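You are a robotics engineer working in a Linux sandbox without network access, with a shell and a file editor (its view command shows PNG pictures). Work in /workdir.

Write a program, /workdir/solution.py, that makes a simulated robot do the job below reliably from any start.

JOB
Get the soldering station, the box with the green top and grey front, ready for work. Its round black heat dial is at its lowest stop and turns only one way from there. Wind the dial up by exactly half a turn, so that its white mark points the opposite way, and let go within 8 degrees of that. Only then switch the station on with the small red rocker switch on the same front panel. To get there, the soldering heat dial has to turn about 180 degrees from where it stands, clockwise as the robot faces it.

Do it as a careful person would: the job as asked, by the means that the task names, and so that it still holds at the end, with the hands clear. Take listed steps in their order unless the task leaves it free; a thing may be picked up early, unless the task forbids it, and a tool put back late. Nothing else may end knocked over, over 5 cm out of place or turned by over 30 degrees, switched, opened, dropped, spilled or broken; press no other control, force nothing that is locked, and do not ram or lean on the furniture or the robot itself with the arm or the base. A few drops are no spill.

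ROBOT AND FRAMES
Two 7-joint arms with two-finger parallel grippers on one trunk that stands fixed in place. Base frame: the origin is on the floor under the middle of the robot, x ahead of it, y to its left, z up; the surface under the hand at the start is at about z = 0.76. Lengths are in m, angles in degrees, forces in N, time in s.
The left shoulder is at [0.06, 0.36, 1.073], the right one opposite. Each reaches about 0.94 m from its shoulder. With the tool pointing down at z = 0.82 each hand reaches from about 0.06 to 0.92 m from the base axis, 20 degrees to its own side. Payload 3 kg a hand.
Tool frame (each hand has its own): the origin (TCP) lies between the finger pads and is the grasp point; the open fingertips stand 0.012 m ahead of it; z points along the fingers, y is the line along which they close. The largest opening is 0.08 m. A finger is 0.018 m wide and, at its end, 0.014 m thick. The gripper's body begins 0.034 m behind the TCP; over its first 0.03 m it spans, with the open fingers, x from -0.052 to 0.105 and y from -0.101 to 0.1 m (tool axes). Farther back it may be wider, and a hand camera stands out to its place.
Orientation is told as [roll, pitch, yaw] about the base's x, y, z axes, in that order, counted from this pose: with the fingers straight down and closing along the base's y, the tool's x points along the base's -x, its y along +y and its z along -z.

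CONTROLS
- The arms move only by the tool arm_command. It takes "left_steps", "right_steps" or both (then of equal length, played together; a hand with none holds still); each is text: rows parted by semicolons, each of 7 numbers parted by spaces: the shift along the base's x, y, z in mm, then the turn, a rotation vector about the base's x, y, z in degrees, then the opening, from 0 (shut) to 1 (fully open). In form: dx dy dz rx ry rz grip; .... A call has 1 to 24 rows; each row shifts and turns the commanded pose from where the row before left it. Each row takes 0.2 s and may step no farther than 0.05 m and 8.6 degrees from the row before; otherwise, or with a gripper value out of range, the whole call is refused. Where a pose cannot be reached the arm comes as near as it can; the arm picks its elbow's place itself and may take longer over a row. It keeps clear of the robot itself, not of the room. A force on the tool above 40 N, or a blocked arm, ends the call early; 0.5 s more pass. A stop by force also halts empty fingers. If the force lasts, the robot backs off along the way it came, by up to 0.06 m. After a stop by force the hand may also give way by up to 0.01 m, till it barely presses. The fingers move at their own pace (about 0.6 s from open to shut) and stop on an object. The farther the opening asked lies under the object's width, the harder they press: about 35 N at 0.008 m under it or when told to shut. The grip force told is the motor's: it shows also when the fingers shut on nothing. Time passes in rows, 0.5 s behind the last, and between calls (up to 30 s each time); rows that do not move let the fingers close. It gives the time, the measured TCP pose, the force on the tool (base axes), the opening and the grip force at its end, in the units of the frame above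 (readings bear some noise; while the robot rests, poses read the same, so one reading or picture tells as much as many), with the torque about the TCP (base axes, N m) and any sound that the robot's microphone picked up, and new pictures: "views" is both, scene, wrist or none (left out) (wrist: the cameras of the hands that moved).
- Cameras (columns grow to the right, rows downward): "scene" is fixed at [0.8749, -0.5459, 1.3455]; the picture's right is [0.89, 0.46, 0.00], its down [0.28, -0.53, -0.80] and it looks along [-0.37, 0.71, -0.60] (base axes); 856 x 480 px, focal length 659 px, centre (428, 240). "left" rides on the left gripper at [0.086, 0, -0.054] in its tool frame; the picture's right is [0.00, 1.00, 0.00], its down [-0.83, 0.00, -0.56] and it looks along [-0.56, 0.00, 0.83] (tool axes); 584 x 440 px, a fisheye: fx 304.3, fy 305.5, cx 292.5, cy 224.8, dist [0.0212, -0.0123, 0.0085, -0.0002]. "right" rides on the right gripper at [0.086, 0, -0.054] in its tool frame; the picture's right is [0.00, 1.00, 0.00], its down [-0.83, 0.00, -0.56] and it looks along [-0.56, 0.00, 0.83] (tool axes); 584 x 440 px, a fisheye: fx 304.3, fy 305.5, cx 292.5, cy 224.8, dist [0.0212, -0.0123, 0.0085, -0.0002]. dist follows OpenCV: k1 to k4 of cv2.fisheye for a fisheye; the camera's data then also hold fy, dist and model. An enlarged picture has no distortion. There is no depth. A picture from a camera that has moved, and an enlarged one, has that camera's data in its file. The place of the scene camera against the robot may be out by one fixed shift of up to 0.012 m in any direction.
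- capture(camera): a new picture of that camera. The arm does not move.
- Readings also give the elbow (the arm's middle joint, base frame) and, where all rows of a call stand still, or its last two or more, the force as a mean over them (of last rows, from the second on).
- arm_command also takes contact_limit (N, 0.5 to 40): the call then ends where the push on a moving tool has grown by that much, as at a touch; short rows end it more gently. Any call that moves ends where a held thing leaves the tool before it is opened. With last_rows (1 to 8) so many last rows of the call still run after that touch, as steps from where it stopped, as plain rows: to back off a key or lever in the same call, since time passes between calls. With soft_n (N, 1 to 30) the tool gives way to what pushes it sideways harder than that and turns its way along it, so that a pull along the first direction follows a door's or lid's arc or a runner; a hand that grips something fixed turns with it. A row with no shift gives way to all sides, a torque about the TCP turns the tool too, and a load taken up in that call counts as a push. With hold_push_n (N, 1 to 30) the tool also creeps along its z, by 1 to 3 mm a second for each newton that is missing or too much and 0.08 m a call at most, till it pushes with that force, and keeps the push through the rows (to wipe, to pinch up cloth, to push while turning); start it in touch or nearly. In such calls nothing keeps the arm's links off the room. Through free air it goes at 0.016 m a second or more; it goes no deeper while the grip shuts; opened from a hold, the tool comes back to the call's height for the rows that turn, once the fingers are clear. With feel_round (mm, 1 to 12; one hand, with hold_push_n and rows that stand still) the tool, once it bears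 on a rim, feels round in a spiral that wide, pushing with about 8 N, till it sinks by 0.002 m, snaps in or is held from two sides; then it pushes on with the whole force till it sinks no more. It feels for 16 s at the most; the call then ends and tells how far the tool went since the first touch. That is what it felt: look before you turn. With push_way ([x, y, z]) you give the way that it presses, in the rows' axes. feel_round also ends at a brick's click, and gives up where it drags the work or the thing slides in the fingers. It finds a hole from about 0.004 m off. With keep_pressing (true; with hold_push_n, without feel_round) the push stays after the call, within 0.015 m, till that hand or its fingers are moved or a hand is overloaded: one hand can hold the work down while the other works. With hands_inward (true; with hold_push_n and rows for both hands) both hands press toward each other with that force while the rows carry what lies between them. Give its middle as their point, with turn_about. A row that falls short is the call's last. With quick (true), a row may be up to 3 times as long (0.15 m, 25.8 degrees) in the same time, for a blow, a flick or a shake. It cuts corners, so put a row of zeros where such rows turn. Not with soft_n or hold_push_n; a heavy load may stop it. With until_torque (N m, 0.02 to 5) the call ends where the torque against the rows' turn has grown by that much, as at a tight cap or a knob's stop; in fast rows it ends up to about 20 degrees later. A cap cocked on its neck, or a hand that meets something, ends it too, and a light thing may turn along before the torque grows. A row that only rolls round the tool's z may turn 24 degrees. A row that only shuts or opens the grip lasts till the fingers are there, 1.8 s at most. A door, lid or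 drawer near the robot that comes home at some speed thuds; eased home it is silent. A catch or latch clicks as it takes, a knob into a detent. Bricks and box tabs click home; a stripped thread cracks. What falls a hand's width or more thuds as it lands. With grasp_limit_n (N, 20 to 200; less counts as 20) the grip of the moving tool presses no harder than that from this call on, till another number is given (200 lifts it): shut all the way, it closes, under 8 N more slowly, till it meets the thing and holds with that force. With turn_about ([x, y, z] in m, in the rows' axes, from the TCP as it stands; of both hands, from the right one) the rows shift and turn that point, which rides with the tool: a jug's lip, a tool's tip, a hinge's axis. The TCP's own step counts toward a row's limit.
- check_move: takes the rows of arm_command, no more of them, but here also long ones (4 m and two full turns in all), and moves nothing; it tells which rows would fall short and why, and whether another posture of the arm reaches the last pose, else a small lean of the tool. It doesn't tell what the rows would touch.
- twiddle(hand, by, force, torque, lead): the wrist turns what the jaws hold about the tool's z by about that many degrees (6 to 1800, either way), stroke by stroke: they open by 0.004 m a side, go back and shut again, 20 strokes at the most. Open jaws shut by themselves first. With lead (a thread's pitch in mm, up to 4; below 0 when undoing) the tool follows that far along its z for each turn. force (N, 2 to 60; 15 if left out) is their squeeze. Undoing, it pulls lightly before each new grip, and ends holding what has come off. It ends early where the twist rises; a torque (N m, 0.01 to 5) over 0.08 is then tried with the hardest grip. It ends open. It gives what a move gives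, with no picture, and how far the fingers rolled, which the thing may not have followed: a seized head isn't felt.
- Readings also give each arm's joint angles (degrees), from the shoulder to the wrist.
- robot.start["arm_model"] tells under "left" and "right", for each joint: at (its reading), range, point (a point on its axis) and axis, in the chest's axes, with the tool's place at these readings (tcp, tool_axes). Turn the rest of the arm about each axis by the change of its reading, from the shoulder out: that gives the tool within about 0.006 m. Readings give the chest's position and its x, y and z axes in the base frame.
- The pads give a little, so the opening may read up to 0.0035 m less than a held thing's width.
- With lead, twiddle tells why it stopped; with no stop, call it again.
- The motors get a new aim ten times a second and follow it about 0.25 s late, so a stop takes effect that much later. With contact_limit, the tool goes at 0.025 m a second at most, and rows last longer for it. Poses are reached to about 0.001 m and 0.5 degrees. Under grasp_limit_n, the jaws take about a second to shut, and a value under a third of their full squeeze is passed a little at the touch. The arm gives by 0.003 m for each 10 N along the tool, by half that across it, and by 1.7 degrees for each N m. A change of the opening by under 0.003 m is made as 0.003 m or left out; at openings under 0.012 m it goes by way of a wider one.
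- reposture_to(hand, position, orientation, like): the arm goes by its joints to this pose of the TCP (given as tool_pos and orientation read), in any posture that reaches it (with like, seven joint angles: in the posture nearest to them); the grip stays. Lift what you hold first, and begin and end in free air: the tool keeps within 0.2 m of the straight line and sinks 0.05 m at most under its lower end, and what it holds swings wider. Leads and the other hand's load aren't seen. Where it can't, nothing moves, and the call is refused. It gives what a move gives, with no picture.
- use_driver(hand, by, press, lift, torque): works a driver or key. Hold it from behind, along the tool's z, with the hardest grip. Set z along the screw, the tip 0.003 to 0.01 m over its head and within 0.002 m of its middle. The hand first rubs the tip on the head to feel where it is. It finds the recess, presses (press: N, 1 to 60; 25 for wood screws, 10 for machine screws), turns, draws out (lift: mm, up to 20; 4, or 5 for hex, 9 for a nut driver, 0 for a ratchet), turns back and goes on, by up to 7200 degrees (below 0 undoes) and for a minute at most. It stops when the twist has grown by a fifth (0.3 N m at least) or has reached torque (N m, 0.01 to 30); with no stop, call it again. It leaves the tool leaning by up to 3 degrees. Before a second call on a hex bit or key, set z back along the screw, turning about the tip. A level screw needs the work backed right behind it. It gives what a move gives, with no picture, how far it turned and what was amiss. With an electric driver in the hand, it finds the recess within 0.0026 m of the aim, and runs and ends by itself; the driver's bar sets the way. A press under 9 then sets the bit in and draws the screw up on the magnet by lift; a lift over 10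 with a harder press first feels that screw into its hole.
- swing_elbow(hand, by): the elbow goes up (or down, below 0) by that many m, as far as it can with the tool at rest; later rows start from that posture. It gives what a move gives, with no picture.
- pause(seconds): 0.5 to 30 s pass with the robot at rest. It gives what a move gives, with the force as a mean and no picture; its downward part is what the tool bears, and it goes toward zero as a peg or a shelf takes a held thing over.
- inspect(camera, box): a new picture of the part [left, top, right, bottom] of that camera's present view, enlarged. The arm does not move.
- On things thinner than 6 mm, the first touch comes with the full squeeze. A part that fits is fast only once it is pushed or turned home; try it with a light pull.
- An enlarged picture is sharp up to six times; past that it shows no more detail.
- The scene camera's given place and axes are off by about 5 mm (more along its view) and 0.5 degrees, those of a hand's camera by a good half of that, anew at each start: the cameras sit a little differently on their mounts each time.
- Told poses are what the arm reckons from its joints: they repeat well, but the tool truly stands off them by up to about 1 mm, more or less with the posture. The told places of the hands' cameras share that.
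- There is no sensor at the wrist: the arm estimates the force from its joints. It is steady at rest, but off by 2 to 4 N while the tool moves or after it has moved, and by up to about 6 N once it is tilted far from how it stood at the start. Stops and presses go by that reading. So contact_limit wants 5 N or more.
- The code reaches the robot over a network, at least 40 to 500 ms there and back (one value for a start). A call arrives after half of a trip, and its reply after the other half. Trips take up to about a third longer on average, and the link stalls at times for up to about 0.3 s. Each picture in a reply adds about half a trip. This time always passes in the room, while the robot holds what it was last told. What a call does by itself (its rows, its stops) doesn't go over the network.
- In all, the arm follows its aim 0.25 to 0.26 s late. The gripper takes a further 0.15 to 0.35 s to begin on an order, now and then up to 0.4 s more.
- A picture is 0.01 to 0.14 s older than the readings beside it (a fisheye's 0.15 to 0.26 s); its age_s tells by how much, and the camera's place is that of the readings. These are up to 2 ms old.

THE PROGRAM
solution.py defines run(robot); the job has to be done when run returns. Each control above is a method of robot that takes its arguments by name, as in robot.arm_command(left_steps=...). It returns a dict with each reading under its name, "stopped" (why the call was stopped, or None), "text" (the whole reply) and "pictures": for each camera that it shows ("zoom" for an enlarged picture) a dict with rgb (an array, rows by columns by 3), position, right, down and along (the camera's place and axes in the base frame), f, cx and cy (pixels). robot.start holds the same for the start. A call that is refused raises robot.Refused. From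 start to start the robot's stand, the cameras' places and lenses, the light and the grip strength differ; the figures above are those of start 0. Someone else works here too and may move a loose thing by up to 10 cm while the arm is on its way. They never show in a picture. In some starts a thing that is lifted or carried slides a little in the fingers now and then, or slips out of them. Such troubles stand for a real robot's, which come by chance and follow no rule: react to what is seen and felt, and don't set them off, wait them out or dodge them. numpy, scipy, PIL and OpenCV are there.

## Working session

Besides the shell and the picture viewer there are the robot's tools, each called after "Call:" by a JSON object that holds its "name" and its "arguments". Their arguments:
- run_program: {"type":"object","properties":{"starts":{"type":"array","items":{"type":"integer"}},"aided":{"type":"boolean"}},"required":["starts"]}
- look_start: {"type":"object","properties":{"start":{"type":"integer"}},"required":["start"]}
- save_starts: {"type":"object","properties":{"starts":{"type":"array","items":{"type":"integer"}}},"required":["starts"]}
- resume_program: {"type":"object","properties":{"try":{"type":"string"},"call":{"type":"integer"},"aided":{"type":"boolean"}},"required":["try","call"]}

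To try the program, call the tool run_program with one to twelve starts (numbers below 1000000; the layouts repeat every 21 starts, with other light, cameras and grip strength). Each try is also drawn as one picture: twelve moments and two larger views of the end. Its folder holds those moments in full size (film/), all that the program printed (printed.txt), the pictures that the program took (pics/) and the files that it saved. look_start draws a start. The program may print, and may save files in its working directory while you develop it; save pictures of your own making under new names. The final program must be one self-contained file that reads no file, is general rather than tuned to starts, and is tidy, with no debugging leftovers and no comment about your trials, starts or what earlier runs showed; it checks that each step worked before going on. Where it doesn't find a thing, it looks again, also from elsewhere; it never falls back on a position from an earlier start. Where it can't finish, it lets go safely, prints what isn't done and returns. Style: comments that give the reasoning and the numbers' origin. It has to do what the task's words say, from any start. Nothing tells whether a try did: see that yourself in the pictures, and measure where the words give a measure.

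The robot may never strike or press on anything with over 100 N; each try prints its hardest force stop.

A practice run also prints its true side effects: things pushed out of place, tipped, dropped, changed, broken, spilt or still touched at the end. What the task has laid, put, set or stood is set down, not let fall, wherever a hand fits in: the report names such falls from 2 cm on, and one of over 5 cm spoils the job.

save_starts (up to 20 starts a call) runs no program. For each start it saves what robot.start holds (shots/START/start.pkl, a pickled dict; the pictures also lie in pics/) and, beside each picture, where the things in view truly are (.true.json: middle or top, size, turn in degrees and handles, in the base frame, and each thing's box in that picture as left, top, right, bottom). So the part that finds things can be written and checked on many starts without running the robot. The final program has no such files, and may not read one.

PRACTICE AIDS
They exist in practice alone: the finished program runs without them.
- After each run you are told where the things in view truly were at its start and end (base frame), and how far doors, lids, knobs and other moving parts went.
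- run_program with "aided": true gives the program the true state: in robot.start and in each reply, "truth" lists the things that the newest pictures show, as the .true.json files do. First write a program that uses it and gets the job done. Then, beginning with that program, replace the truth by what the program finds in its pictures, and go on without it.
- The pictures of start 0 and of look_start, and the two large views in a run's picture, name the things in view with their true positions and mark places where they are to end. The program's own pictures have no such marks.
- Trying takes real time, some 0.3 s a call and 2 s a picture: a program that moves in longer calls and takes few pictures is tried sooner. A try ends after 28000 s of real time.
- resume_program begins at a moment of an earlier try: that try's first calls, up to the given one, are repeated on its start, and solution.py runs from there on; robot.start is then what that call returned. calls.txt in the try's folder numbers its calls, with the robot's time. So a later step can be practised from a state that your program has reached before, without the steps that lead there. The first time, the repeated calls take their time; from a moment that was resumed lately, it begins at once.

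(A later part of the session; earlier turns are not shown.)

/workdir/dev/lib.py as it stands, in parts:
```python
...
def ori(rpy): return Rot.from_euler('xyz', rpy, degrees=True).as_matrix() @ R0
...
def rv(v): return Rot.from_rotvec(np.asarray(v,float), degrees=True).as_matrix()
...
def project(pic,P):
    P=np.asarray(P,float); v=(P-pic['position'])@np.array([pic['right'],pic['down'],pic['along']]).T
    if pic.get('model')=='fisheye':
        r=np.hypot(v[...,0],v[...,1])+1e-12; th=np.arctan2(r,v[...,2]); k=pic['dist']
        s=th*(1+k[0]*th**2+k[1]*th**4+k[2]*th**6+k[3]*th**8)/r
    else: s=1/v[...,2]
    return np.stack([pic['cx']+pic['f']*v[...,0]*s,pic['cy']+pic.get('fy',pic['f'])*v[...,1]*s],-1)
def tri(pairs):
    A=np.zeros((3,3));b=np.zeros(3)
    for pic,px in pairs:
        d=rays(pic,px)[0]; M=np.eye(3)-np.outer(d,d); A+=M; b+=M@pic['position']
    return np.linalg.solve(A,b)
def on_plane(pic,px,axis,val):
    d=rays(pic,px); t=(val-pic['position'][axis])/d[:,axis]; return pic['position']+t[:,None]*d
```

View /tmp/a.png

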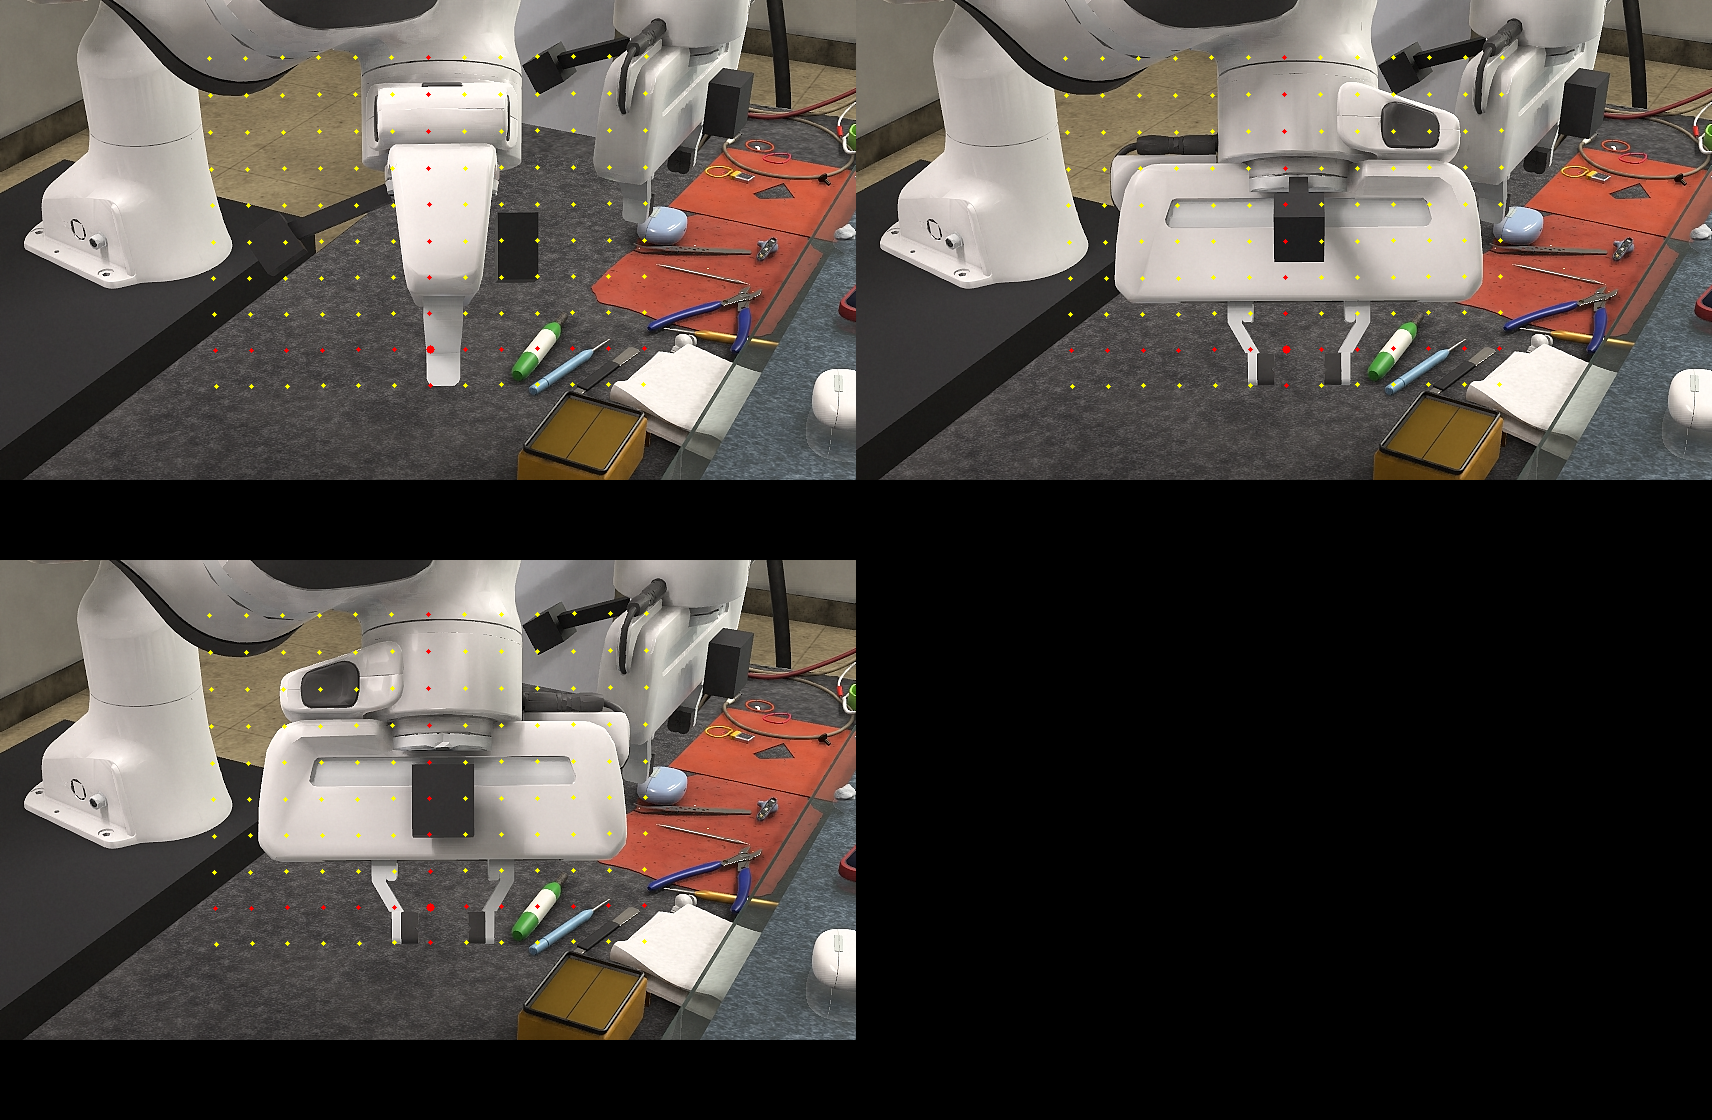

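View /tmp/b.png

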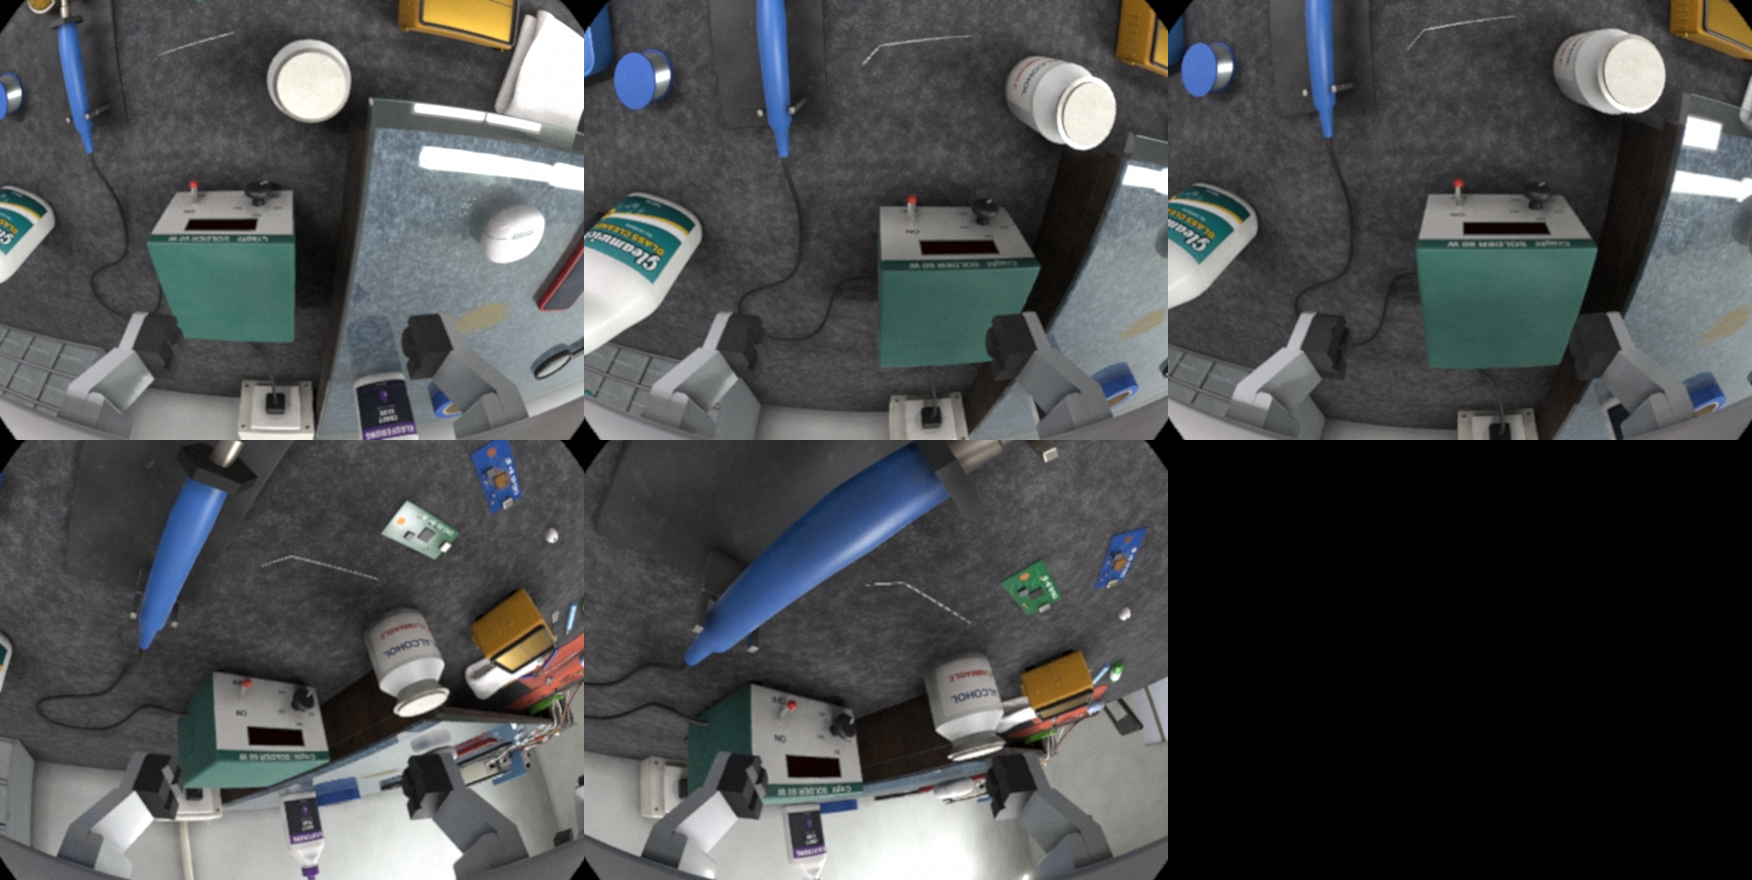

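```bash
cd /workdir; cat > /tmp/v.py <<'EOF'
import sys; sys.path.insert(0,'/workdir/dev')
from lib import *
from PIL import Image
np.set_printoptions(precision=4,suppress=True)
P=pickle.load(open('runs/005_start0/e2.pkl','rb'))
Q=pickle.load(open('runs/003_start0/e1.pkl','rb'))
A,B,C=P[3][0],P[4][0],P[5][0]
print('glass corner',tri([(A,(370,98)),(B,(1127-584,135)),(C,(1683-1168,94))]))
print('glass edge',on_plane(A,[(370,98),(370,130),(360,230),(340,330),(330,385),(500,113),(583,140)],2,0.85))
print('riser foot',on_plane(B,[(1063-584,152),(1038-584,225)],2,0.76),on_plane(C,[(1623-1168,124),(1600-1168,220)],2,0.76))
print('top fl',tri([(A,(294,243)),(B,(1040-584,267)),(C,(1596-1168,245))]))
print('top fr',tri([(A,(149,243)),(B,(878-584,267)),(C,(1417-1168,247))]))
print('top br',tri([(B,(882-584,366)),(C,(1429-1168,367))]))
print('bot fl',tri([(A,(294,191)),(B,(1001-584,206)),(C,(1567-1168,195))]))
print('bot fr',tri([(A,(177,191)),(B,(880-584,207)),(C,(1429-1168,195))]))
print('bottle top',tri([(A,(310,86)),(B,(1086-584,112)),(C,(1634-1168,73))]))
print('red',tri([(A,(193,185)),(B,(912-584,200)),(C,(1458-1168,184))]))
print(on_plane(A,[(268,80),(351,80)],2,0.815))
W=Image.new('RGB',(584*3,584*2))
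for i,z in enumerate([P[3][1],P[4][1],P[7][1],Q[2],Q[4],Q[6]]):
    im=Image.fromarray(z['rgb']); 
    c=project(z,[0.795,0.008,0.793]); h=z['f']*0.025/np.linalg.norm(z['position']-[0.795,0.008,0.793])
    im=np.array(im.transform((584,584),Image.EXTENT,(c[0]-h+.5,c[1]-h+.5,c[0]+h+.5,c[1]+h+.5),Image.BICUBIC))
    im=(255*(im/255.)**0.6).astype(np.uint8)
    for x,r in [(0.7905,0.0115),(0.805,0.005)]:
        t=np.linspace(0,6.28,24); q=(project(z,np.stack([x+0*t,0.008+r*np.cos(t),0.793+r*np.sin(t)],1))-c+h)*584/(2*h)
        for u in q: cv2.circle(im,(int(u[0]),int(u[1])),2,(255,0,0),-1)
    W.paste(Image.fromarray(im),((i%3)*584,(i//3)*584))
W.save('/tmp/a.png')
EOF
python3 /tmp/v.py
```

```text
glass corner [0.6996 0.0867 0.8444]
glass edge [[0.6977 0.0853 0.85  ]
 [0.7182 0.0871 0.85  ]
 [0.7945 0.089  0.85  ]
 [0.9174 0.0864 0.85  ]
 [1.0435 0.088  0.85  ]
 [0.6968 0.1825 0.85  ]
 [0.7033 0.2865 0.85  ]]
riser foot [[0.7473 0.0956 0.76  ]
 [0.8306 0.0906 0.76  ]] [[0.7365 0.0932 0.76  ]
 [0.8333 0.0878 0.76  ]]
top fl [0.8043 0.0391 0.8524]
top fr [ 0.8083 -0.0804  0.8462]
top br [ 0.9166 -0.0773  0.8617]
bot fl [0.8049 0.0409 0.7665]
bot fr [ 0.803  -0.0785  0.7709]
bottle top [0.6928 0.0496 0.8396]
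red [ 0.7864 -0.0531  0.7891]
[[0.6924 0.0215 0.815 ]
 [0.6914 0.0796 0.815 ]]
```

View /tmp/a.png

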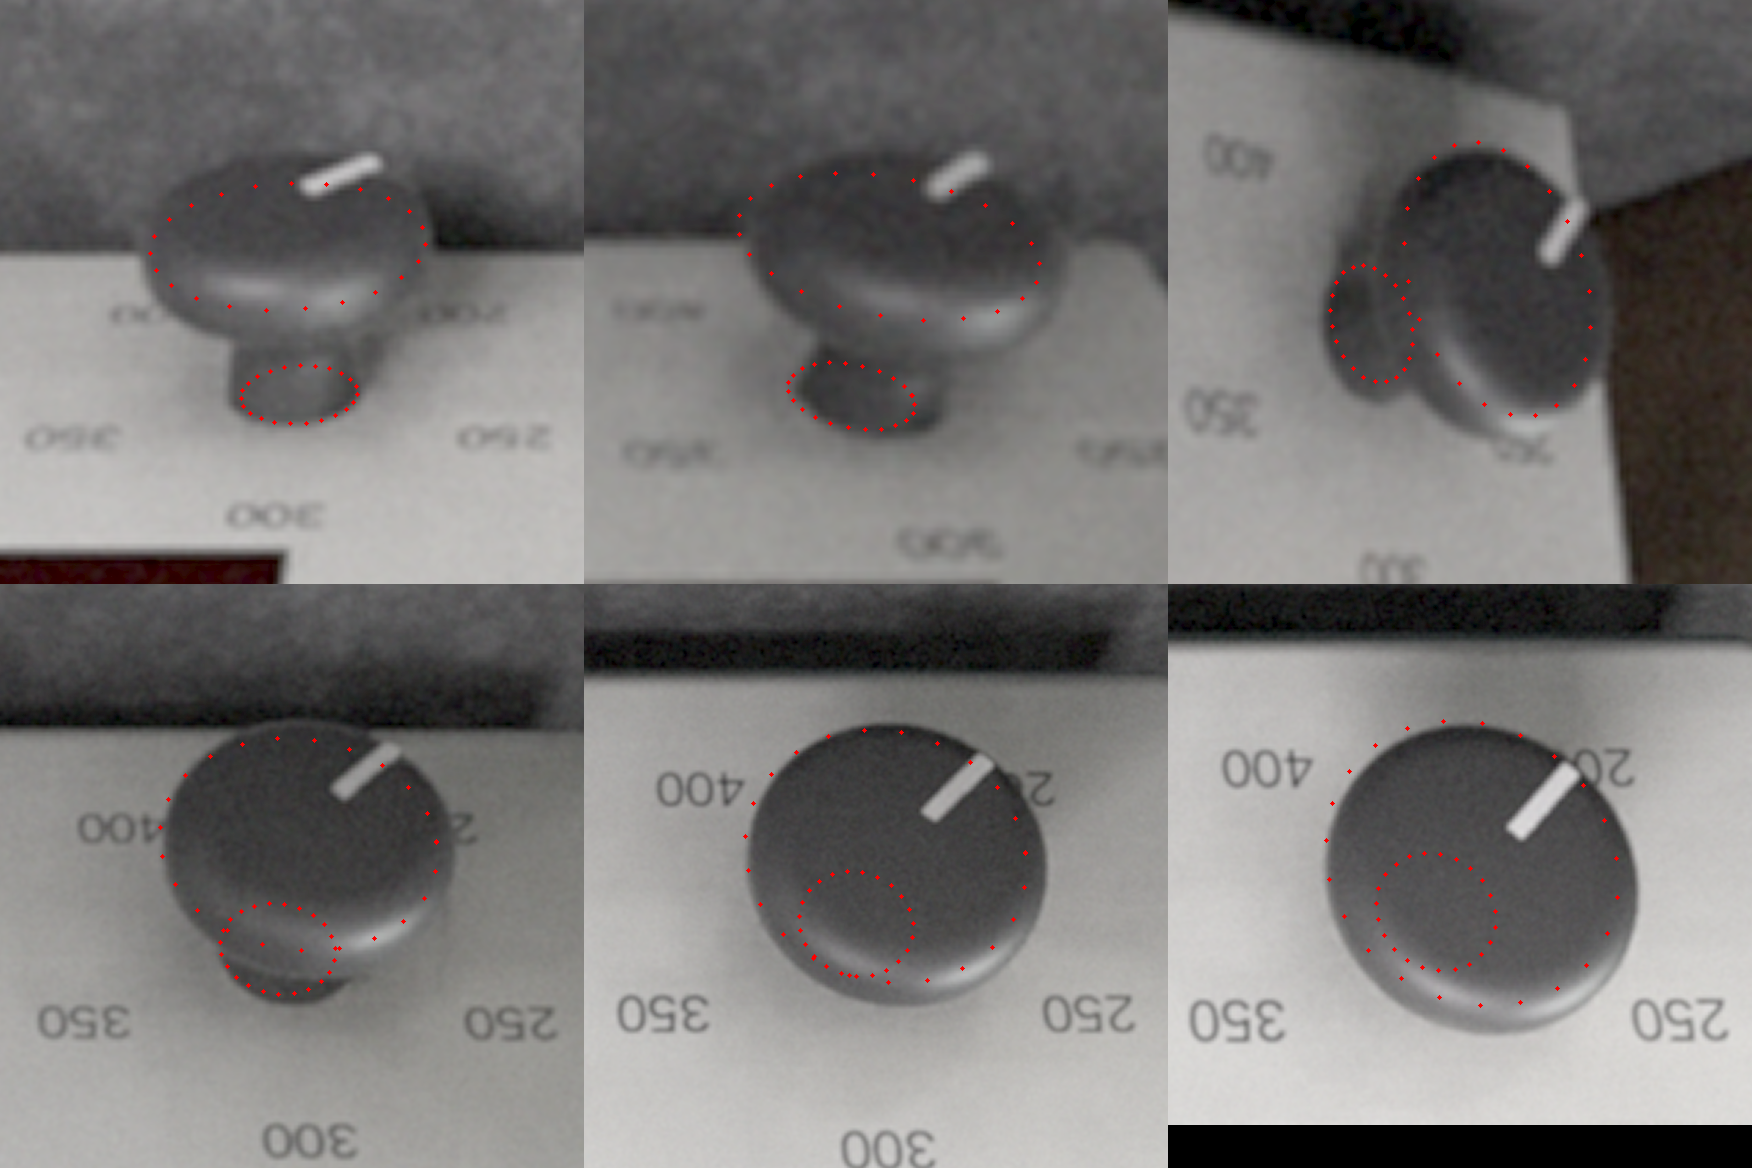

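```bash
cd /workdir; cat > dev/clear.py <<'EOF'
import sys; sys.path.insert(0,'/workdir/dev')
from lib import *
def boxpts(x,y,z,s=0.004):
    g=[np.linspace(a,b,max(2,int(np.ceil((b-a)/s))+1)) for a,b in (x,y,z)]
    G=np.stack(np.meshgrid(*g,indexing='ij'),-1); m=np.zeros(G.shape[:3],bool)
    m[[0,-1]]=1;m[:,[0,-1]]=1;m[:,:,[0,-1]]=1
    return G[m]
def hand(w):
    parts={}
    f=[]
    for s in (1,-1):
        a=boxpts((-.009,.009),(w/2,w/2+.014),(-.007,.012),.003); 
        b=boxpts((-.0105,.0105),(w/2+.009,w/2+.025),(-.034,-.007)); b[:,1]=np.minimum(b[:,1],w/2+.014+(-.007-b[:,2])*.7)
        f+= [a*[1,s,1],b*[1,s,1]]
    parts['finger']=np.vstack(f)
    b=boxpts((-1,1),(-.101,.101),(-.11,-.035),0.006) if False else None
    P=[]
    for z in np.linspace(-.11,-.035,16):
        hx=np.interp(z,[-.11,-.047,-.035],[.030,.022,.016]); hy=np.interp(z,[-.11,-.045,-.035],[.097,.101,.096])
        P.append(boxpts((-hx,hx),(-hy,hy),(z,z+1e-5),.008))
    parts['body']=np.vstack(P)
    parts['box']=boxpts((-.052,-.03),(-.017,.017),(-.084,-.046))
    c=boxpts((-.013,.013),(-.013,.013),(-.026,0)); M=np.array([[.83,0,.56],[0,1,0],[-.56,0,.83]])
    parts['cam']=np.vstack([c@M+[.086,0,-.054], boxpts((-.005,.005),(-.005,.005),(0,1),.1)@np.array([[1,0,1.],[0,1,0],[-.06,0,-.028]])+[.085,0,-.068]])
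    t=np.linspace(0,6.28,24); parts['wrist']=np.vstack([np.stack([.047*np.cos(t),.047*np.sin(t),z+0*t],1) for z in np.linspace(-.26,-.11,10)])
    return parts
def sbox(P,lo,hi):
    d=np.maximum(np.array(lo)-P,P-np.array(hi)); return np.linalg.norm(np.maximum(d,0),axis=1)+np.minimum(d.max(1),0)
def scyl(P,c,r,z0,z1):
    d=np.stack([np.hypot(P[:,0]-c[0],P[:,1]-c[1])-r,np.maximum(z0-P[:,2],P[:,2]-z1)],1); return np.linalg.norm(np.maximum(d,0),axis=1)+np.minimum(d.max(1),0)
ENV={'table':lambda P:P[:,2]-.76,'station':lambda P:sbox(P,(.805,-.08,.76),(.935,.04,.85)),
 'riser':lambda P:np.minimum(sbox(P,(.722,.087,.7),(1.2,.9,.85)),sbox(P,(.697,.086,.842),(1.2,.9,.85))),
 'bottle':lambda P:np.minimum(scyl(P,(.695,.05),.029,.7,.818),scyl(P,(.695,.05),.022,.7,.839)),
 'iron':lambda P:sbox(P,(.54,-.205,.7),(.74,-.128,.81)),'spray':lambda P:scyl(P,(.82,-.315),.058,.7,1.03),
 'switch':lambda P:sbox(P,(.783,-.057,.779),(.805,-.049,.795))}
def clear(parts,p,R,skip=()):
    out=[]
    for n,Q in parts.items():
        P=Q@R.T+p
        for e,f in ENV.items():
            if (n,e) not in skip: out.append((f(P).min(),n,e))
    return sorted(out)
D=np.array([.791,.008,.793])
if __name__=='__main__':
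  H=hand(0.032)
  for flip in (0,180):
    for pitch in (15,20,25,30,35,40,50):
      for yaw in (0,15,-15,-30):
        line=''
        for phi in range(-30,51,5):
            R=rv([phi,0,0])@rv([0,0,yaw])@ori([0,-pitch,0])@rv([0,0,flip])
            p=D-R[:,2]*0.007
            c=clear(H,p,R,skip=[('finger','station')])[0]
            line+=' %3d%s%s'%(c[0]*1000,c[1][0],c[2][:2])
        print(flip,pitch,'%3d'%yaw,line)
EOF
python3 dev/clear.py
```

```text
0 15   0  -43bri -39bri -35bri -32bri -28bri -22bri -17bri -12bri  -4bri  -3bst  -5bst  -8bst -11bst -15bst -18bst -22bst -22bst
0 15  15  -41bri -38bri -33bri -29bri -24bri -18bri -12bri -10bst -10bst -10bst  -8bst  -8bst  -9bst -11bst -15bst -18bst -22bst
0 15 -15  -48bri -44bri -39bri -36bri -31bri -25bri -20bri -15cbo -12cbo  -9cbo  -6cbo -10bst -13bst -16bst -18bst -19bst -21bst
0 15 -30  -48bri -45bri -39bri -35bri -31bri -24bri -18cbo -15cbo -12cbo  -9cbo  -7bst -10bst -12bst -15bst -18bst -20bst -22bst
0 20   0  -43bri -39bri -35bri -31bri -28bri -24bri -19bri -13bri  -6bri   0bst  -2bst  -6bst  -9bst -12bst -16bst -16bst -18bta
0 20  15  -40bri -36bri -32bri -28bri -23bri -17bri -12bri  -7bst  -6bst  -5bst  -5bst  -5bst  -7bst -10bst -13bst -16bst -22bta
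0 20 -15  -49bri -45bri -41bri -36bri -33bri -27bri -21bri -17cbo -14cbo -12cbo -10cbo  -8cbo -10bst -12bst -13bst -15bst -16bst
0 20 -30  -52bri -46bri -42bri -36bri -32bri -25bri -20cbo -19cbo -18cbo -17cbo -13cbo -10cbo  -8bst -11bst -13bst -15bst -17bst
0 25   0  -43bri -39bri -35bri -31bri -28bri -24bri -19bri -13bri  -9bri  -1bri   0bst  -3bst  -6bst  -9bst -10bst -12bta -20bta
0 25  15  -36bri -35bri -32bri -27bri -22bri -17bri -12bri  -7bri  -3bst  -2bst  -2bst  -3bst  -4bst  -7bst -11bst -16bta -25bta
0 25 -15  -48bri -45bri -42bri -38bri -34bri -28bri -22bri -17cbo -15cbo -14cbo -12cbo -11cbo  -9cbo  -7bst  -8bst -10bst -11bta
0 25 -30  -55bri -49bri -43bri -39bri -34bri -28bri -22bri -21cbo -21cbo -19cbo -18cbo -17cbo -15cbo -12cbo  -9cbo -10bst -12bst
0 30   0  -42bri -39bri -35bri -32bri -28bri -24bri -22bri -16bri -10bri  -4bri   2bst   0bst  -3bst  -4bst  -6bta -14bta -22bta
0 30  15  -33bri -32bri -30bri -27bri -22bri -16bri -11bri  -6bri  -2bri   0bst   1bst   0bst  -2bst  -5bir -10bta -19bta -28bta
0 30 -15  -48bri -45bri -42bri -39bri -35bri -32bri -25bri -21cbo -19cbo -17cbo -15cbo -13cbo -12cbo -11cbo -10cbo  -8cbo -12bta
0 30 -30  -58bri -52bri -46bri -41bri -37bri -32bri -25bri -22cbo -21cbo -21cbo -20cbo -20cbo -19cbo -18cbo -15cbo -13cbo -10cbo
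0 35   0  -43bri -39bri -35bri -31bri -28bri -24bri -22bri -17bri -12bri  -7bri   0bri   0cbo   0cbo  -1bta  -9bta -17bta -24bta
0 35  15  -29bri -29bri -29bri -26bri -21bri -16bri -11bri  -6bri  -2bri   3bri   4bst   0bir  -5bir  -6bir -14bta -22bta -31bta
0 35 -15  -48bri -44bri -41bri -39bri -36bri -32bri -27bri -24cbo -23cbo -22cbo -21cbo -19cbo -17cbo -15cbo -14cbo -13cbo -14bta
0 35 -30  -56bri -54bri -48bri -43bri -39bri -34bri -27bri -25cbo -23cbo -22cbo -21cbo -21cbo -20cbo -21cbo -20cbo -18cbo -17cbo
0 40   0  -41bri -39bri -35bri -31bri -28bri -25bri -22bri -19bri -13bri  -8bri  -3bri  -4cbo  -5cbo  -5cbo -11bta -19bta -27bta
0 40  15  -26bri -26bri -26bri -24bri -20bri -16bri -11bri  -6bri  -2bri   0bbo   0cta  -3cta  -5cta  -8bta -17bta -26bta -34bta
0 40 -15  -48bri -44bri -41bri -38bri -36bri -34bri -30bri -26cbo -26cbo -25cbo -24cbo -23cbo -22cbo -21cbo -19cbo -18cbo -16cbo
0 40 -30  -56bri -54bri -52bri -46bri -41bri -37bri -30bri -27cbo -26cbo -25cbo -23cbo -22cbo -21cbo -21cbo -20cbo -21cbo -19cbo
0 50   0  -36bri -36bri -34bri -31bri -28bri -24bri -22bri -19bri -16bri -14bri -11cbo -13cbo -15cbo -17cbo -19cbo -26bta -33bta
0 50  15  -20bri -20bri -19bri -20bbo -17bbo -16bbo -14bbo -11bbo -12cta -15cta -17cta -19cta -21cta -23cta -25bta -33bta -41bta
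0 50 -15  -48bri -45bri -41bri -39bri -37bri -35bri -34bri -30bri -27cbo -28cbo -28cbo -28cbo -27cbo -27cbo -26cbo -26cbo -25cbo
0 50 -30  -56bri -55bri -52bri -49bri -48bri -42bri -37bri -29bri -27cbo -27cbo -26cbo -25cbo -24cbo -22cbo -21cbo -20cbo -20cbo
180 15   0  -43bri -39bri -35bri -32bri -28bri -22bri -17bri -12bri  -4bri   2bri   7bst   7bst   3cst  -1cst  -6cst -11cst -17cst
180 15  15  -41bri -38bri -33bri -29bri -24bri -18bri -12bri -10bst -10bst -10bst  -8bst  -8bst  -8bst  -8bst  -7bst -11bta -19bta
180 15 -15  -48bri -44bri -39bri -36bri -31bri -25bri -20bri -12bri  -5bri   0bst   0bst  -1cst  -6cst -12cst -15cst -17cst -19cst
180 15 -30  -48bri -45bri -39bri -35bri -31bri -24bri -17bri -12bri  -7bst  -5bst  -5bst  -8cst -11cst -14cst -16cst -14cst -12cst
180 20   0  -43bri -39bri -35bri -31bri -28bri -24bri -19bri -13bri  -6bri   0bri   7bri  10fsw   7fsw   4cst  -2bta -10bta -18bta
180 20  15  -40bri -36bri -32bri -28bri -23bri -17bri -12bri  -7bst  -6bst  -5bst  -5bst  -5bst  -5bst  -5bst  -5bta -13bta -22bta
180 20 -15  -49bri -45bri -41bri -36bri -33bri -27bri -21bri -14bri  -6bri   0bri   1bst   2bst   0cst  -6cst -10cst -12cst -13cst
180 20 -30  -52bri -46bri -42bri -36bri -32bri -25bri -19bri -14bri  -6bri  -4bst  -3bst  -2bst  -6cst  -9cst -11cst -11cst -10cst
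180 25   0  -43bri -39bri -35bri -31bri -28bri -24bri -19bri -13bri  -9bri  -1bri   5bri  10fsw   7fsw   3bta  -4bta -12bta -20bta
180 25  15  -36bri -35bri -32bri -27bri -22bri -17bri -12bri  -7bri  -3bst  -2bst  -2bst  -1bst  -1bst  -1bst  -7bta -16bta -25bta
180 25 -15  -48bri -45bri -42bri -38bri -34bri -28bri -22bri -17bri  -8bri  -2bri   4bri   5bst   5cst   0cst  -7cst  -8cst -11bta
180 25 -30  -55bri -49bri -43bri -39bri -34bri -28bri -22bri -17bri  -8bri  -3bst  -2bst  -1bst  -1cst  -5cst  -6cst  -8cst  -8cst
180 30   0  -42bri -39bri -35bri -32bri -28bri -24bri -22bri -16bri -10bri  -4bri   2bri   9bri   7fsw   1bta  -6bta -14bta -22bta
180 30  15  -33bri -32bri -30bri -27bri -22bri -16bri -11bri  -6bri  -2bri   0bst   1bst   1bst  -2bir  -5bir -10bta -19bta -28bta
180 30 -15  -48bri -45bri -42bri -39bri -35bri -32bri -25bri -19bri -11bri  -4bri   1bri   9bst  10bst   5cst  -1cst  -6bta -12bta
180 30 -30  -58bri -52bri -46bri -41bri -37bri -32bri -25bri -18bri -11bri  -4bri   0bst   0bst   0bst  -1cst  -3cst  -5cst  -6cst
180 35   0  -43bri -39bri -35bri -31bri -28bri -24bri -22bri -17bri -12bri  -7bri   0bri   6bri   6bta  -1bta  -9bta -17bta -24bta
180 35  15  -29bri -29bri -29bri -26bri -21bri -16bri -11bri  -6bri  -2bri   3bri   4bst   0bir  -5bir  -6bir -14bta -22bta -31bta
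180 35 -15  -48bri -44bri -41bri -39bri -36bri -32bri -27bri -20bri -14bri  -6bri   0bri   4bbo   7bbo   5bta  -1bta  -7bta -14bta
180 35 -30  -56bri -54bri -48bri -43bri -39bri -34bri -27bri -20bri -14bri  -6bri   0bri   2bst   3bst   3bst   0cst  -2cst  -3cst
180 40   0  -41bri -39bri -35bri -31bri -28bri -25bri -22bri -19bri -13bri  -8bri  -3bri   3bri   3bta  -4bta -11bta -19bta -27bta
180 40  15  -26bri -26bri -26bri -24bri -20bri -16bri -11bri  -6bri  -2bri   0bbo   2bbo  -1bir  -4bir  -8bta -17bta -26bta -34bta
180 40 -15  -48bri -44bri -41bri -38bri -36bri -34bri -30bri -23bri -17bri  -9bri  -3bri  -1bbo   2bbo   3bta  -3bta  -9bta -16bta
180 40 -30  -56bri -54bri -52bri -46bri -41bri -37bri -30bri -23bri -17bri  -9bri  -3bri   0bbo   2bbo   5bbo   3cst   0cst  -1bta
180 50   0  -36bri -36bri -34bri -31bri -28bri -24bri -22bri -19bri -16bri -14bri  -8bri  -2bri  -2bta -10bta -18bta -26bta -33bta
180 50  15  -20bri -20bri -19bri -20bbo -17bbo -16bbo -14bbo -11bbo -10bbo  -8bbo  -5bbo  -3bbo  -7bta -16bta -25bta -33bta -41bta
180 50 -15  -48bri -45bri -41bri -39bri -37bri -35bri -34bri -30bri -22bri -16bbo -13bbo -10bbo  -8bbo  -5bbo  -8bta -14bta -20bta
180 50 -30  -56bri -55bri -52bri -49bri -48bri -42bri -37bri -29bri -22bri -16bbo -13bbo -11bbo  -9bbo  -6bbo  -3bbo   0bbo  -4bta
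```

```bash
cd /workdir; cat > dev/clear2.py <<'EOF'
from clear import *
def contact(R):
    n=-R[:,2]; ax=np.array([.005,.012,.012]); return D+ax**2*n/np.linalg.norm(ax*n)
for w,ys in ((0.0,(-0.011,0.011)),(0.08,(0.042,0.052))):
  H=hand(w); print('w',w)
  for pitch in (25,30,35,40,45):
    for yaw in (0,10,20):
      for ox in (0,-0.003):
        line=''
        for phi in range(0,46,5):
            R=rv([phi,0,0])@ori([0,-pitch,0])@rv([0,0,-yaw])
            c=min(clear(H,contact(R)-R@[ox,y,0.012],R,skip=[('finger','station')])[0] for y in ys)
            line+=' %3d%s%s'%(c[0]*1000,c[1][:3:2],c[2][:2])
        if w==0 or yaw==0: print(pitch,'%3d %2d'%(yaw,ox*1000),line)
print('switch')
H=hand(0.025)
B=np.array([.7876,-.053,.7833])
for pitch in (25,30,35,40,45):
    for yaw in (0,10,20):
        line=''
        for phi in range(-10,31,5):
            R=rv([0,0,yaw])@rv([phi,0,0])@ori([0,-pitch,0])
            c=clear(H,B-R@[-0.002,0,0.005],R,skip=[('finger','station'),('finger','switch')])[0]
            line+=' %3d%s%s'%(c[0]*1000,c[1][:3:2],c[2][:2])
        print(pitch,'%3d'%yaw,line)
EOF
cd dev; python3 clear2.py
```

```text
w 0.0
25   0  0   -9bdri  -2bdri   2cmbo   4cmbo   6cmbo   5bdir   0bdir  -4bdir -10bdir -16bdir
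25   0 -3  -10bdri  -2bdri   1cmbo   4cmbo   6cmbo   5bdir   0bdir  -5bdir -10bdir -16bdir
25  10  0  -17bdri  -8bdri   0bdri   6bdri   8bdst   8bxst   3bxst   0bxst  -5bdir -11bdir
25  10 -3  -15bdri  -9bdri  -2bdri   5bdri  11bdst   8bxst   3bxst   0bdir  -6bdir -13bdir
25  20  0  -15bdri  -9bdri  -4bdri  -2bdst  -2bdst   0bdst   0bdst   0bdst  -1bxst  -4bxst
25  20 -3  -16bdri -10bdri  -5bdri  -2bdri   0bdst   1bdst   2bdst   2bxst  -1bxst  -4bxst
30   0  0  -12bdri  -4bdri  -1cmbo   0cmbo   1cmbo   3cmbo   0bdir  -5bdir -10bdir -15bdir
30   0 -3  -14bdri  -6bdri   0cmbo   0cmbo   2cmbo   4cmbo   0bdir  -4bdir -10bdir -16bdir
30  10  0  -17bdri -12bdri  -5bdri   2bdri   9bdri   8bdir   1bdir  -5bdir -11bdir -17bdir
30  10 -3  -18bdri -12bdri  -6bdri   0bdri   7bdri   5bdir  -1bdir  -7bdir -13bdir -18bdir
30  20  0  -19bdri -12bdri  -6bdri  -3bdri   0bdri   3bdst   5bdst   5bdst   1bdir  -5bdir
30  20 -3  -16bdri -11bdri  -7bdri  -3bdri  -1bdri   6bdst   7bdst   6bxst   0bdir  -7bdir
35   0  0  -16bdri  -8bdri  -3cmbo  -2cmbo  -1cmbo   0cmbo   0bdir  -4bdir -11bdir -16bdir
35   0 -3  -17bdri  -9bdri  -2cmbo  -1cmbo   0cmbo   0cmbo   0bdir  -5bdir -10bdir -15bdir
35  10  0  -18bdri -13bdri  -9bdri  -2bdri   4bdri   3bdir  -1bdir  -7bdir -12bdir -17bdir
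35  10 -3  -19bdri -14bdri -10bdri  -4bdri   2bdri   2bdir  -2bdir  -7bdir -12bdir -18bdir
35  20  0  -19bdri -14bdri -10bdri  -4bdri  -2bdri   1bdri  10bdri   2bdir  -5bdir -13bdir
35  20 -3  -20bdri -14bdri  -8bdri  -4bdri  -3bdri   0bdri   8bdir   0bdir  -7bdir -15bdir
40   0  0  -19bdri -11bdri  -5cmbo  -4cmbo  -4cmbo  -4cmbo  -3cmbo  -4bdir -10bdir -16bdta
40   0 -3  -21bdri -13bdri  -5bdri  -3cmbo  -3cmbo  -2cmbo  -2cmbo  -5bdir -10bdir -18bdta
40  10  0  -21bdri -16bdri -10bdri  -6bdri   0bdri   3bdir  -1bdir  -6bdir -12bdir -16bdir
40  10 -3  -20bdri -14bdri -11bdri  -8bdri  -1bdri   2bdir  -2bdir  -7bdir -11bdir -15bdir
40  20  0  -20bdri -14bdri -10bdri  -7bdri  -3bdri  -2bdri   3bdri  -3bdir -11bdir -18bdir
40  20 -3  -18bdri -16bdri -12bdri  -6bdri  -3bdri  -2bdri   1bdir  -5bdir -13bdir -19bdir
45   0  0  -22bdri -15bdri  -7bdri  -7cmbo  -7cmbo  -8cmbo  -8cmbo  -8cmbo -11bdta -20bdta
45   0 -3  -20bdri -16bdri  -9bdri  -6cmbo  -6cmbo  -6cmbo  -7cmbo  -7cmbo -12bdta -21bdta
45  10  0  -20bdri -16bdri -13bdri  -9bdri  -3bdri   2bdri  -1bdir  -6bdir -10bdir -15bdir
45  10 -3  -22bdri -18bdri -13bdri  -7bdri  -5bdri   0bdri  -2bdir  -6bdir -10bdir -15bdir
45  20  0  -19bdri -18bdri -13bdri  -7bdri  -5bdri  -3bdri  -1bdir  -6bdir -12bdir -17bdir
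45  20 -3  -18bdri -16bdri -12bdri  -9bdri  -5bdri  -3bdbo  -2bdir  -7bdir -13bdir -17bdir
w 0.08
25   0  0   18fnsw  17fnsw  11bxst   3bdir  -1bdir  -8bdir -15bdir -21fnta -29fnta -37bdta
25   0 -3   18fnsw  17fnsw   9bdir   0bdir  -4bdir  -9bdir -16bdir -23bdir -29fnta -38bdta
30   0  0   17fnsw  17fnsw   6bdir   0bdir  -6bdir -13bdir -21bdir -28bdir -34bdir -40bdta
30   0 -3   17fnsw  16bdir   4bdir  -3bdir  -9bdir -15bdir -22bdir -30bdir -36bdir -41bdta
35   0  0   16bdbo  13bdir   1bdir  -5bdir -11bdir -19bdir -26bdir -34bdir -38bdir -42bdta
35   0 -3   13bdbo  11bdir   0bdir  -6bdir -13bdir -20bdir -28bdir -33bdir -38bdir -43bdta
40   0  0    9bdbo   9bdir  -2bdir -10bdir -17bdir -25bdir -29bdir -34bdir -37bdir -45bdta
40   0 -3    6bdbo   6bdir  -4bdir -12bdir -19bdir -26bdir -29bdir -33bdir -38bdir -47bdta
45   0  0    2bdbo   4bdir  -6bdir -14bdir -22bdir -25bdir -29bdir -34bdir -37bdta -49bdta
45   0 -3    0bdbo   2bdir  -8bdir -16bdir -22bdir -25bdir -29bdir -34bdir -38bdta -50bdta
switch
25   0   -3bxst  -2bxst   0bxst  -2bxst  -3bxst  -3bdir  -7bdir -11bdir -15bdir
25  10   -7bdbo  -2bdbo  -2bxst  -3bxst  -4bxst  -4bxst  -5bxst  -4bxst  -4bxst
25  20   -6bdbo  -3bdbo  -2bxst  -4bxst  -6bxst  -7bxst  -7bxst  -7bxst  -7bxst
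30   0   -2bdbo   0bdbo   2bxst   0bdir  -4bdir  -7bdir -12bdir -16bdir -20bdir
30  10  -10bdbo  -5bdbo   0bdbo   0bxst  -1bxst  -2bxst  -2bxst  -3bdir  -9bdir
30  20   -6bdbo  -3bdbo   0bdbo  -1bxst  -3bxst  -4bxst  -5bxst  -4bxst  -4bxst
35   0   -9bdbo  -4bdbo   0bdbo  -3bdir  -7bdir -11bdir -17bdir -20bdir -26bdir
35  10  -11bdbo  -7bdbo  -3bdbo   1bdbo   0bxst  -2bdir  -6bdir  -9bdir -15bdir
35  20   -6bdbo  -3bdbo  -1bdbo   1bxst   0bxst  -1bxst  -2bxst  -2bxst  -5bdta
40   0  -15bdbo -10bdbo  -5bdbo  -6bdir -11bdir -17bdir -21bdir -25bdir -32bdir
40  10  -13bdbo  -9bdbo  -4bdbo  -1cmta  -3bdir  -6bdir -12bdir -16bdir -22bdir
40  20   -6bdbo  -3bdbo  -1bdbo  -1cmta  -2cmta  -3cmta  -3cmta  -5bdir  -8bdir
45   0  -19bdbo -17bdbo -12bdbo -10cmta -16bdir -20bdir -25bdir -31bdir -33bdir
45  10  -15bdbo -12bdbo  -9cmta -10cmta -11cmta -12bdir -17bdir -23bdir -26bdir
45  20  -11cmta -10cmta  -9cmta -10cmta -11cmta -12cmta -12cmta -12cmta -15bdir
```

Call:
{"name": "save_starts", "arguments": {"starts": [21,22,23,24,25,26,27,28,29,30,31,32,33,34,35,36,37,38,39,40]}}

```text
shots/21: start.pkl, pics/000_scene.true.json, pics/000_right.true.json, pics/000_left.true.json
shots/22: start.pkl, pics/000_scene.true.json, pics/000_right.true.json, pics/000_left.true.json
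shots/23: start.pkl, pics/000_scene.true.json, pics/000_right.true.json, pics/000_left.true.json
shots/24: start.pkl, pics/000_scene.true.json, pics/000_right.true.json, pics/000_left.true.json
shots/25: start.pkl, pics/000_scene.true.json, pics/000_right.true.json, pics/000_left.true.json
shots/26: start.pkl, pics/000_scene.true.json, pics/000_right.true.json, pics/000_left.true.json
shots/27: start.pkl, pics/000_scene.true.json, pics/000_right.true.json, pics/000_left.true.json
shots/28: start.pkl, pics/000_scene.true.json, pics/000_right.true.json, pics/000_left.true.json
shots/29: start.pkl, pics/000_scene.true.json, pics/000_right.true.json, pics/000_left.true.json
shots/30: start.pkl, pics/000_scene.true.json, pics/000_right.true.json, pics/000_left.true.json
shots/31: start.pkl, pics/000_scene.true.json, pics/000_right.true.json, pics/000_left.true.json
shots/32: start.pkl, pics/000_scene.true.json, pics/000_right.true.json, pics/000_left.true.json
shots/33: start.pkl, pics/000_scene.true.json, pics/000_right.true.json, pics/000_left.true.json
shots/34: start.pkl, pics/000_scene.true.json, pics/000_right.true.json, pics/000_left.true.json
shots/35: start.pkl, pics/000_scene.true.json, pics/000_right.true.json, pics/000_left.true.json
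shots/36: start.pkl, pics/000_scene.true.json, pics/000_right.true.json, pics/000_left.true.json
shots/37: start.pkl, pics/000_scene.true.json, pics/000_right.true.json, pics/000_left.true.json
shots/38: start.pkl, pics/000_scene.true.json, pics/000_right.true.json, pics/000_left.true.json
shots/39: start.pkl, pics/000_scene.true.json, pics/000_right.true.json, pics/000_left.true.json
shots/40: start.pkl, pics/000_scene.true.json, pics/000_right.true.json, pics/000_left.true.json
```

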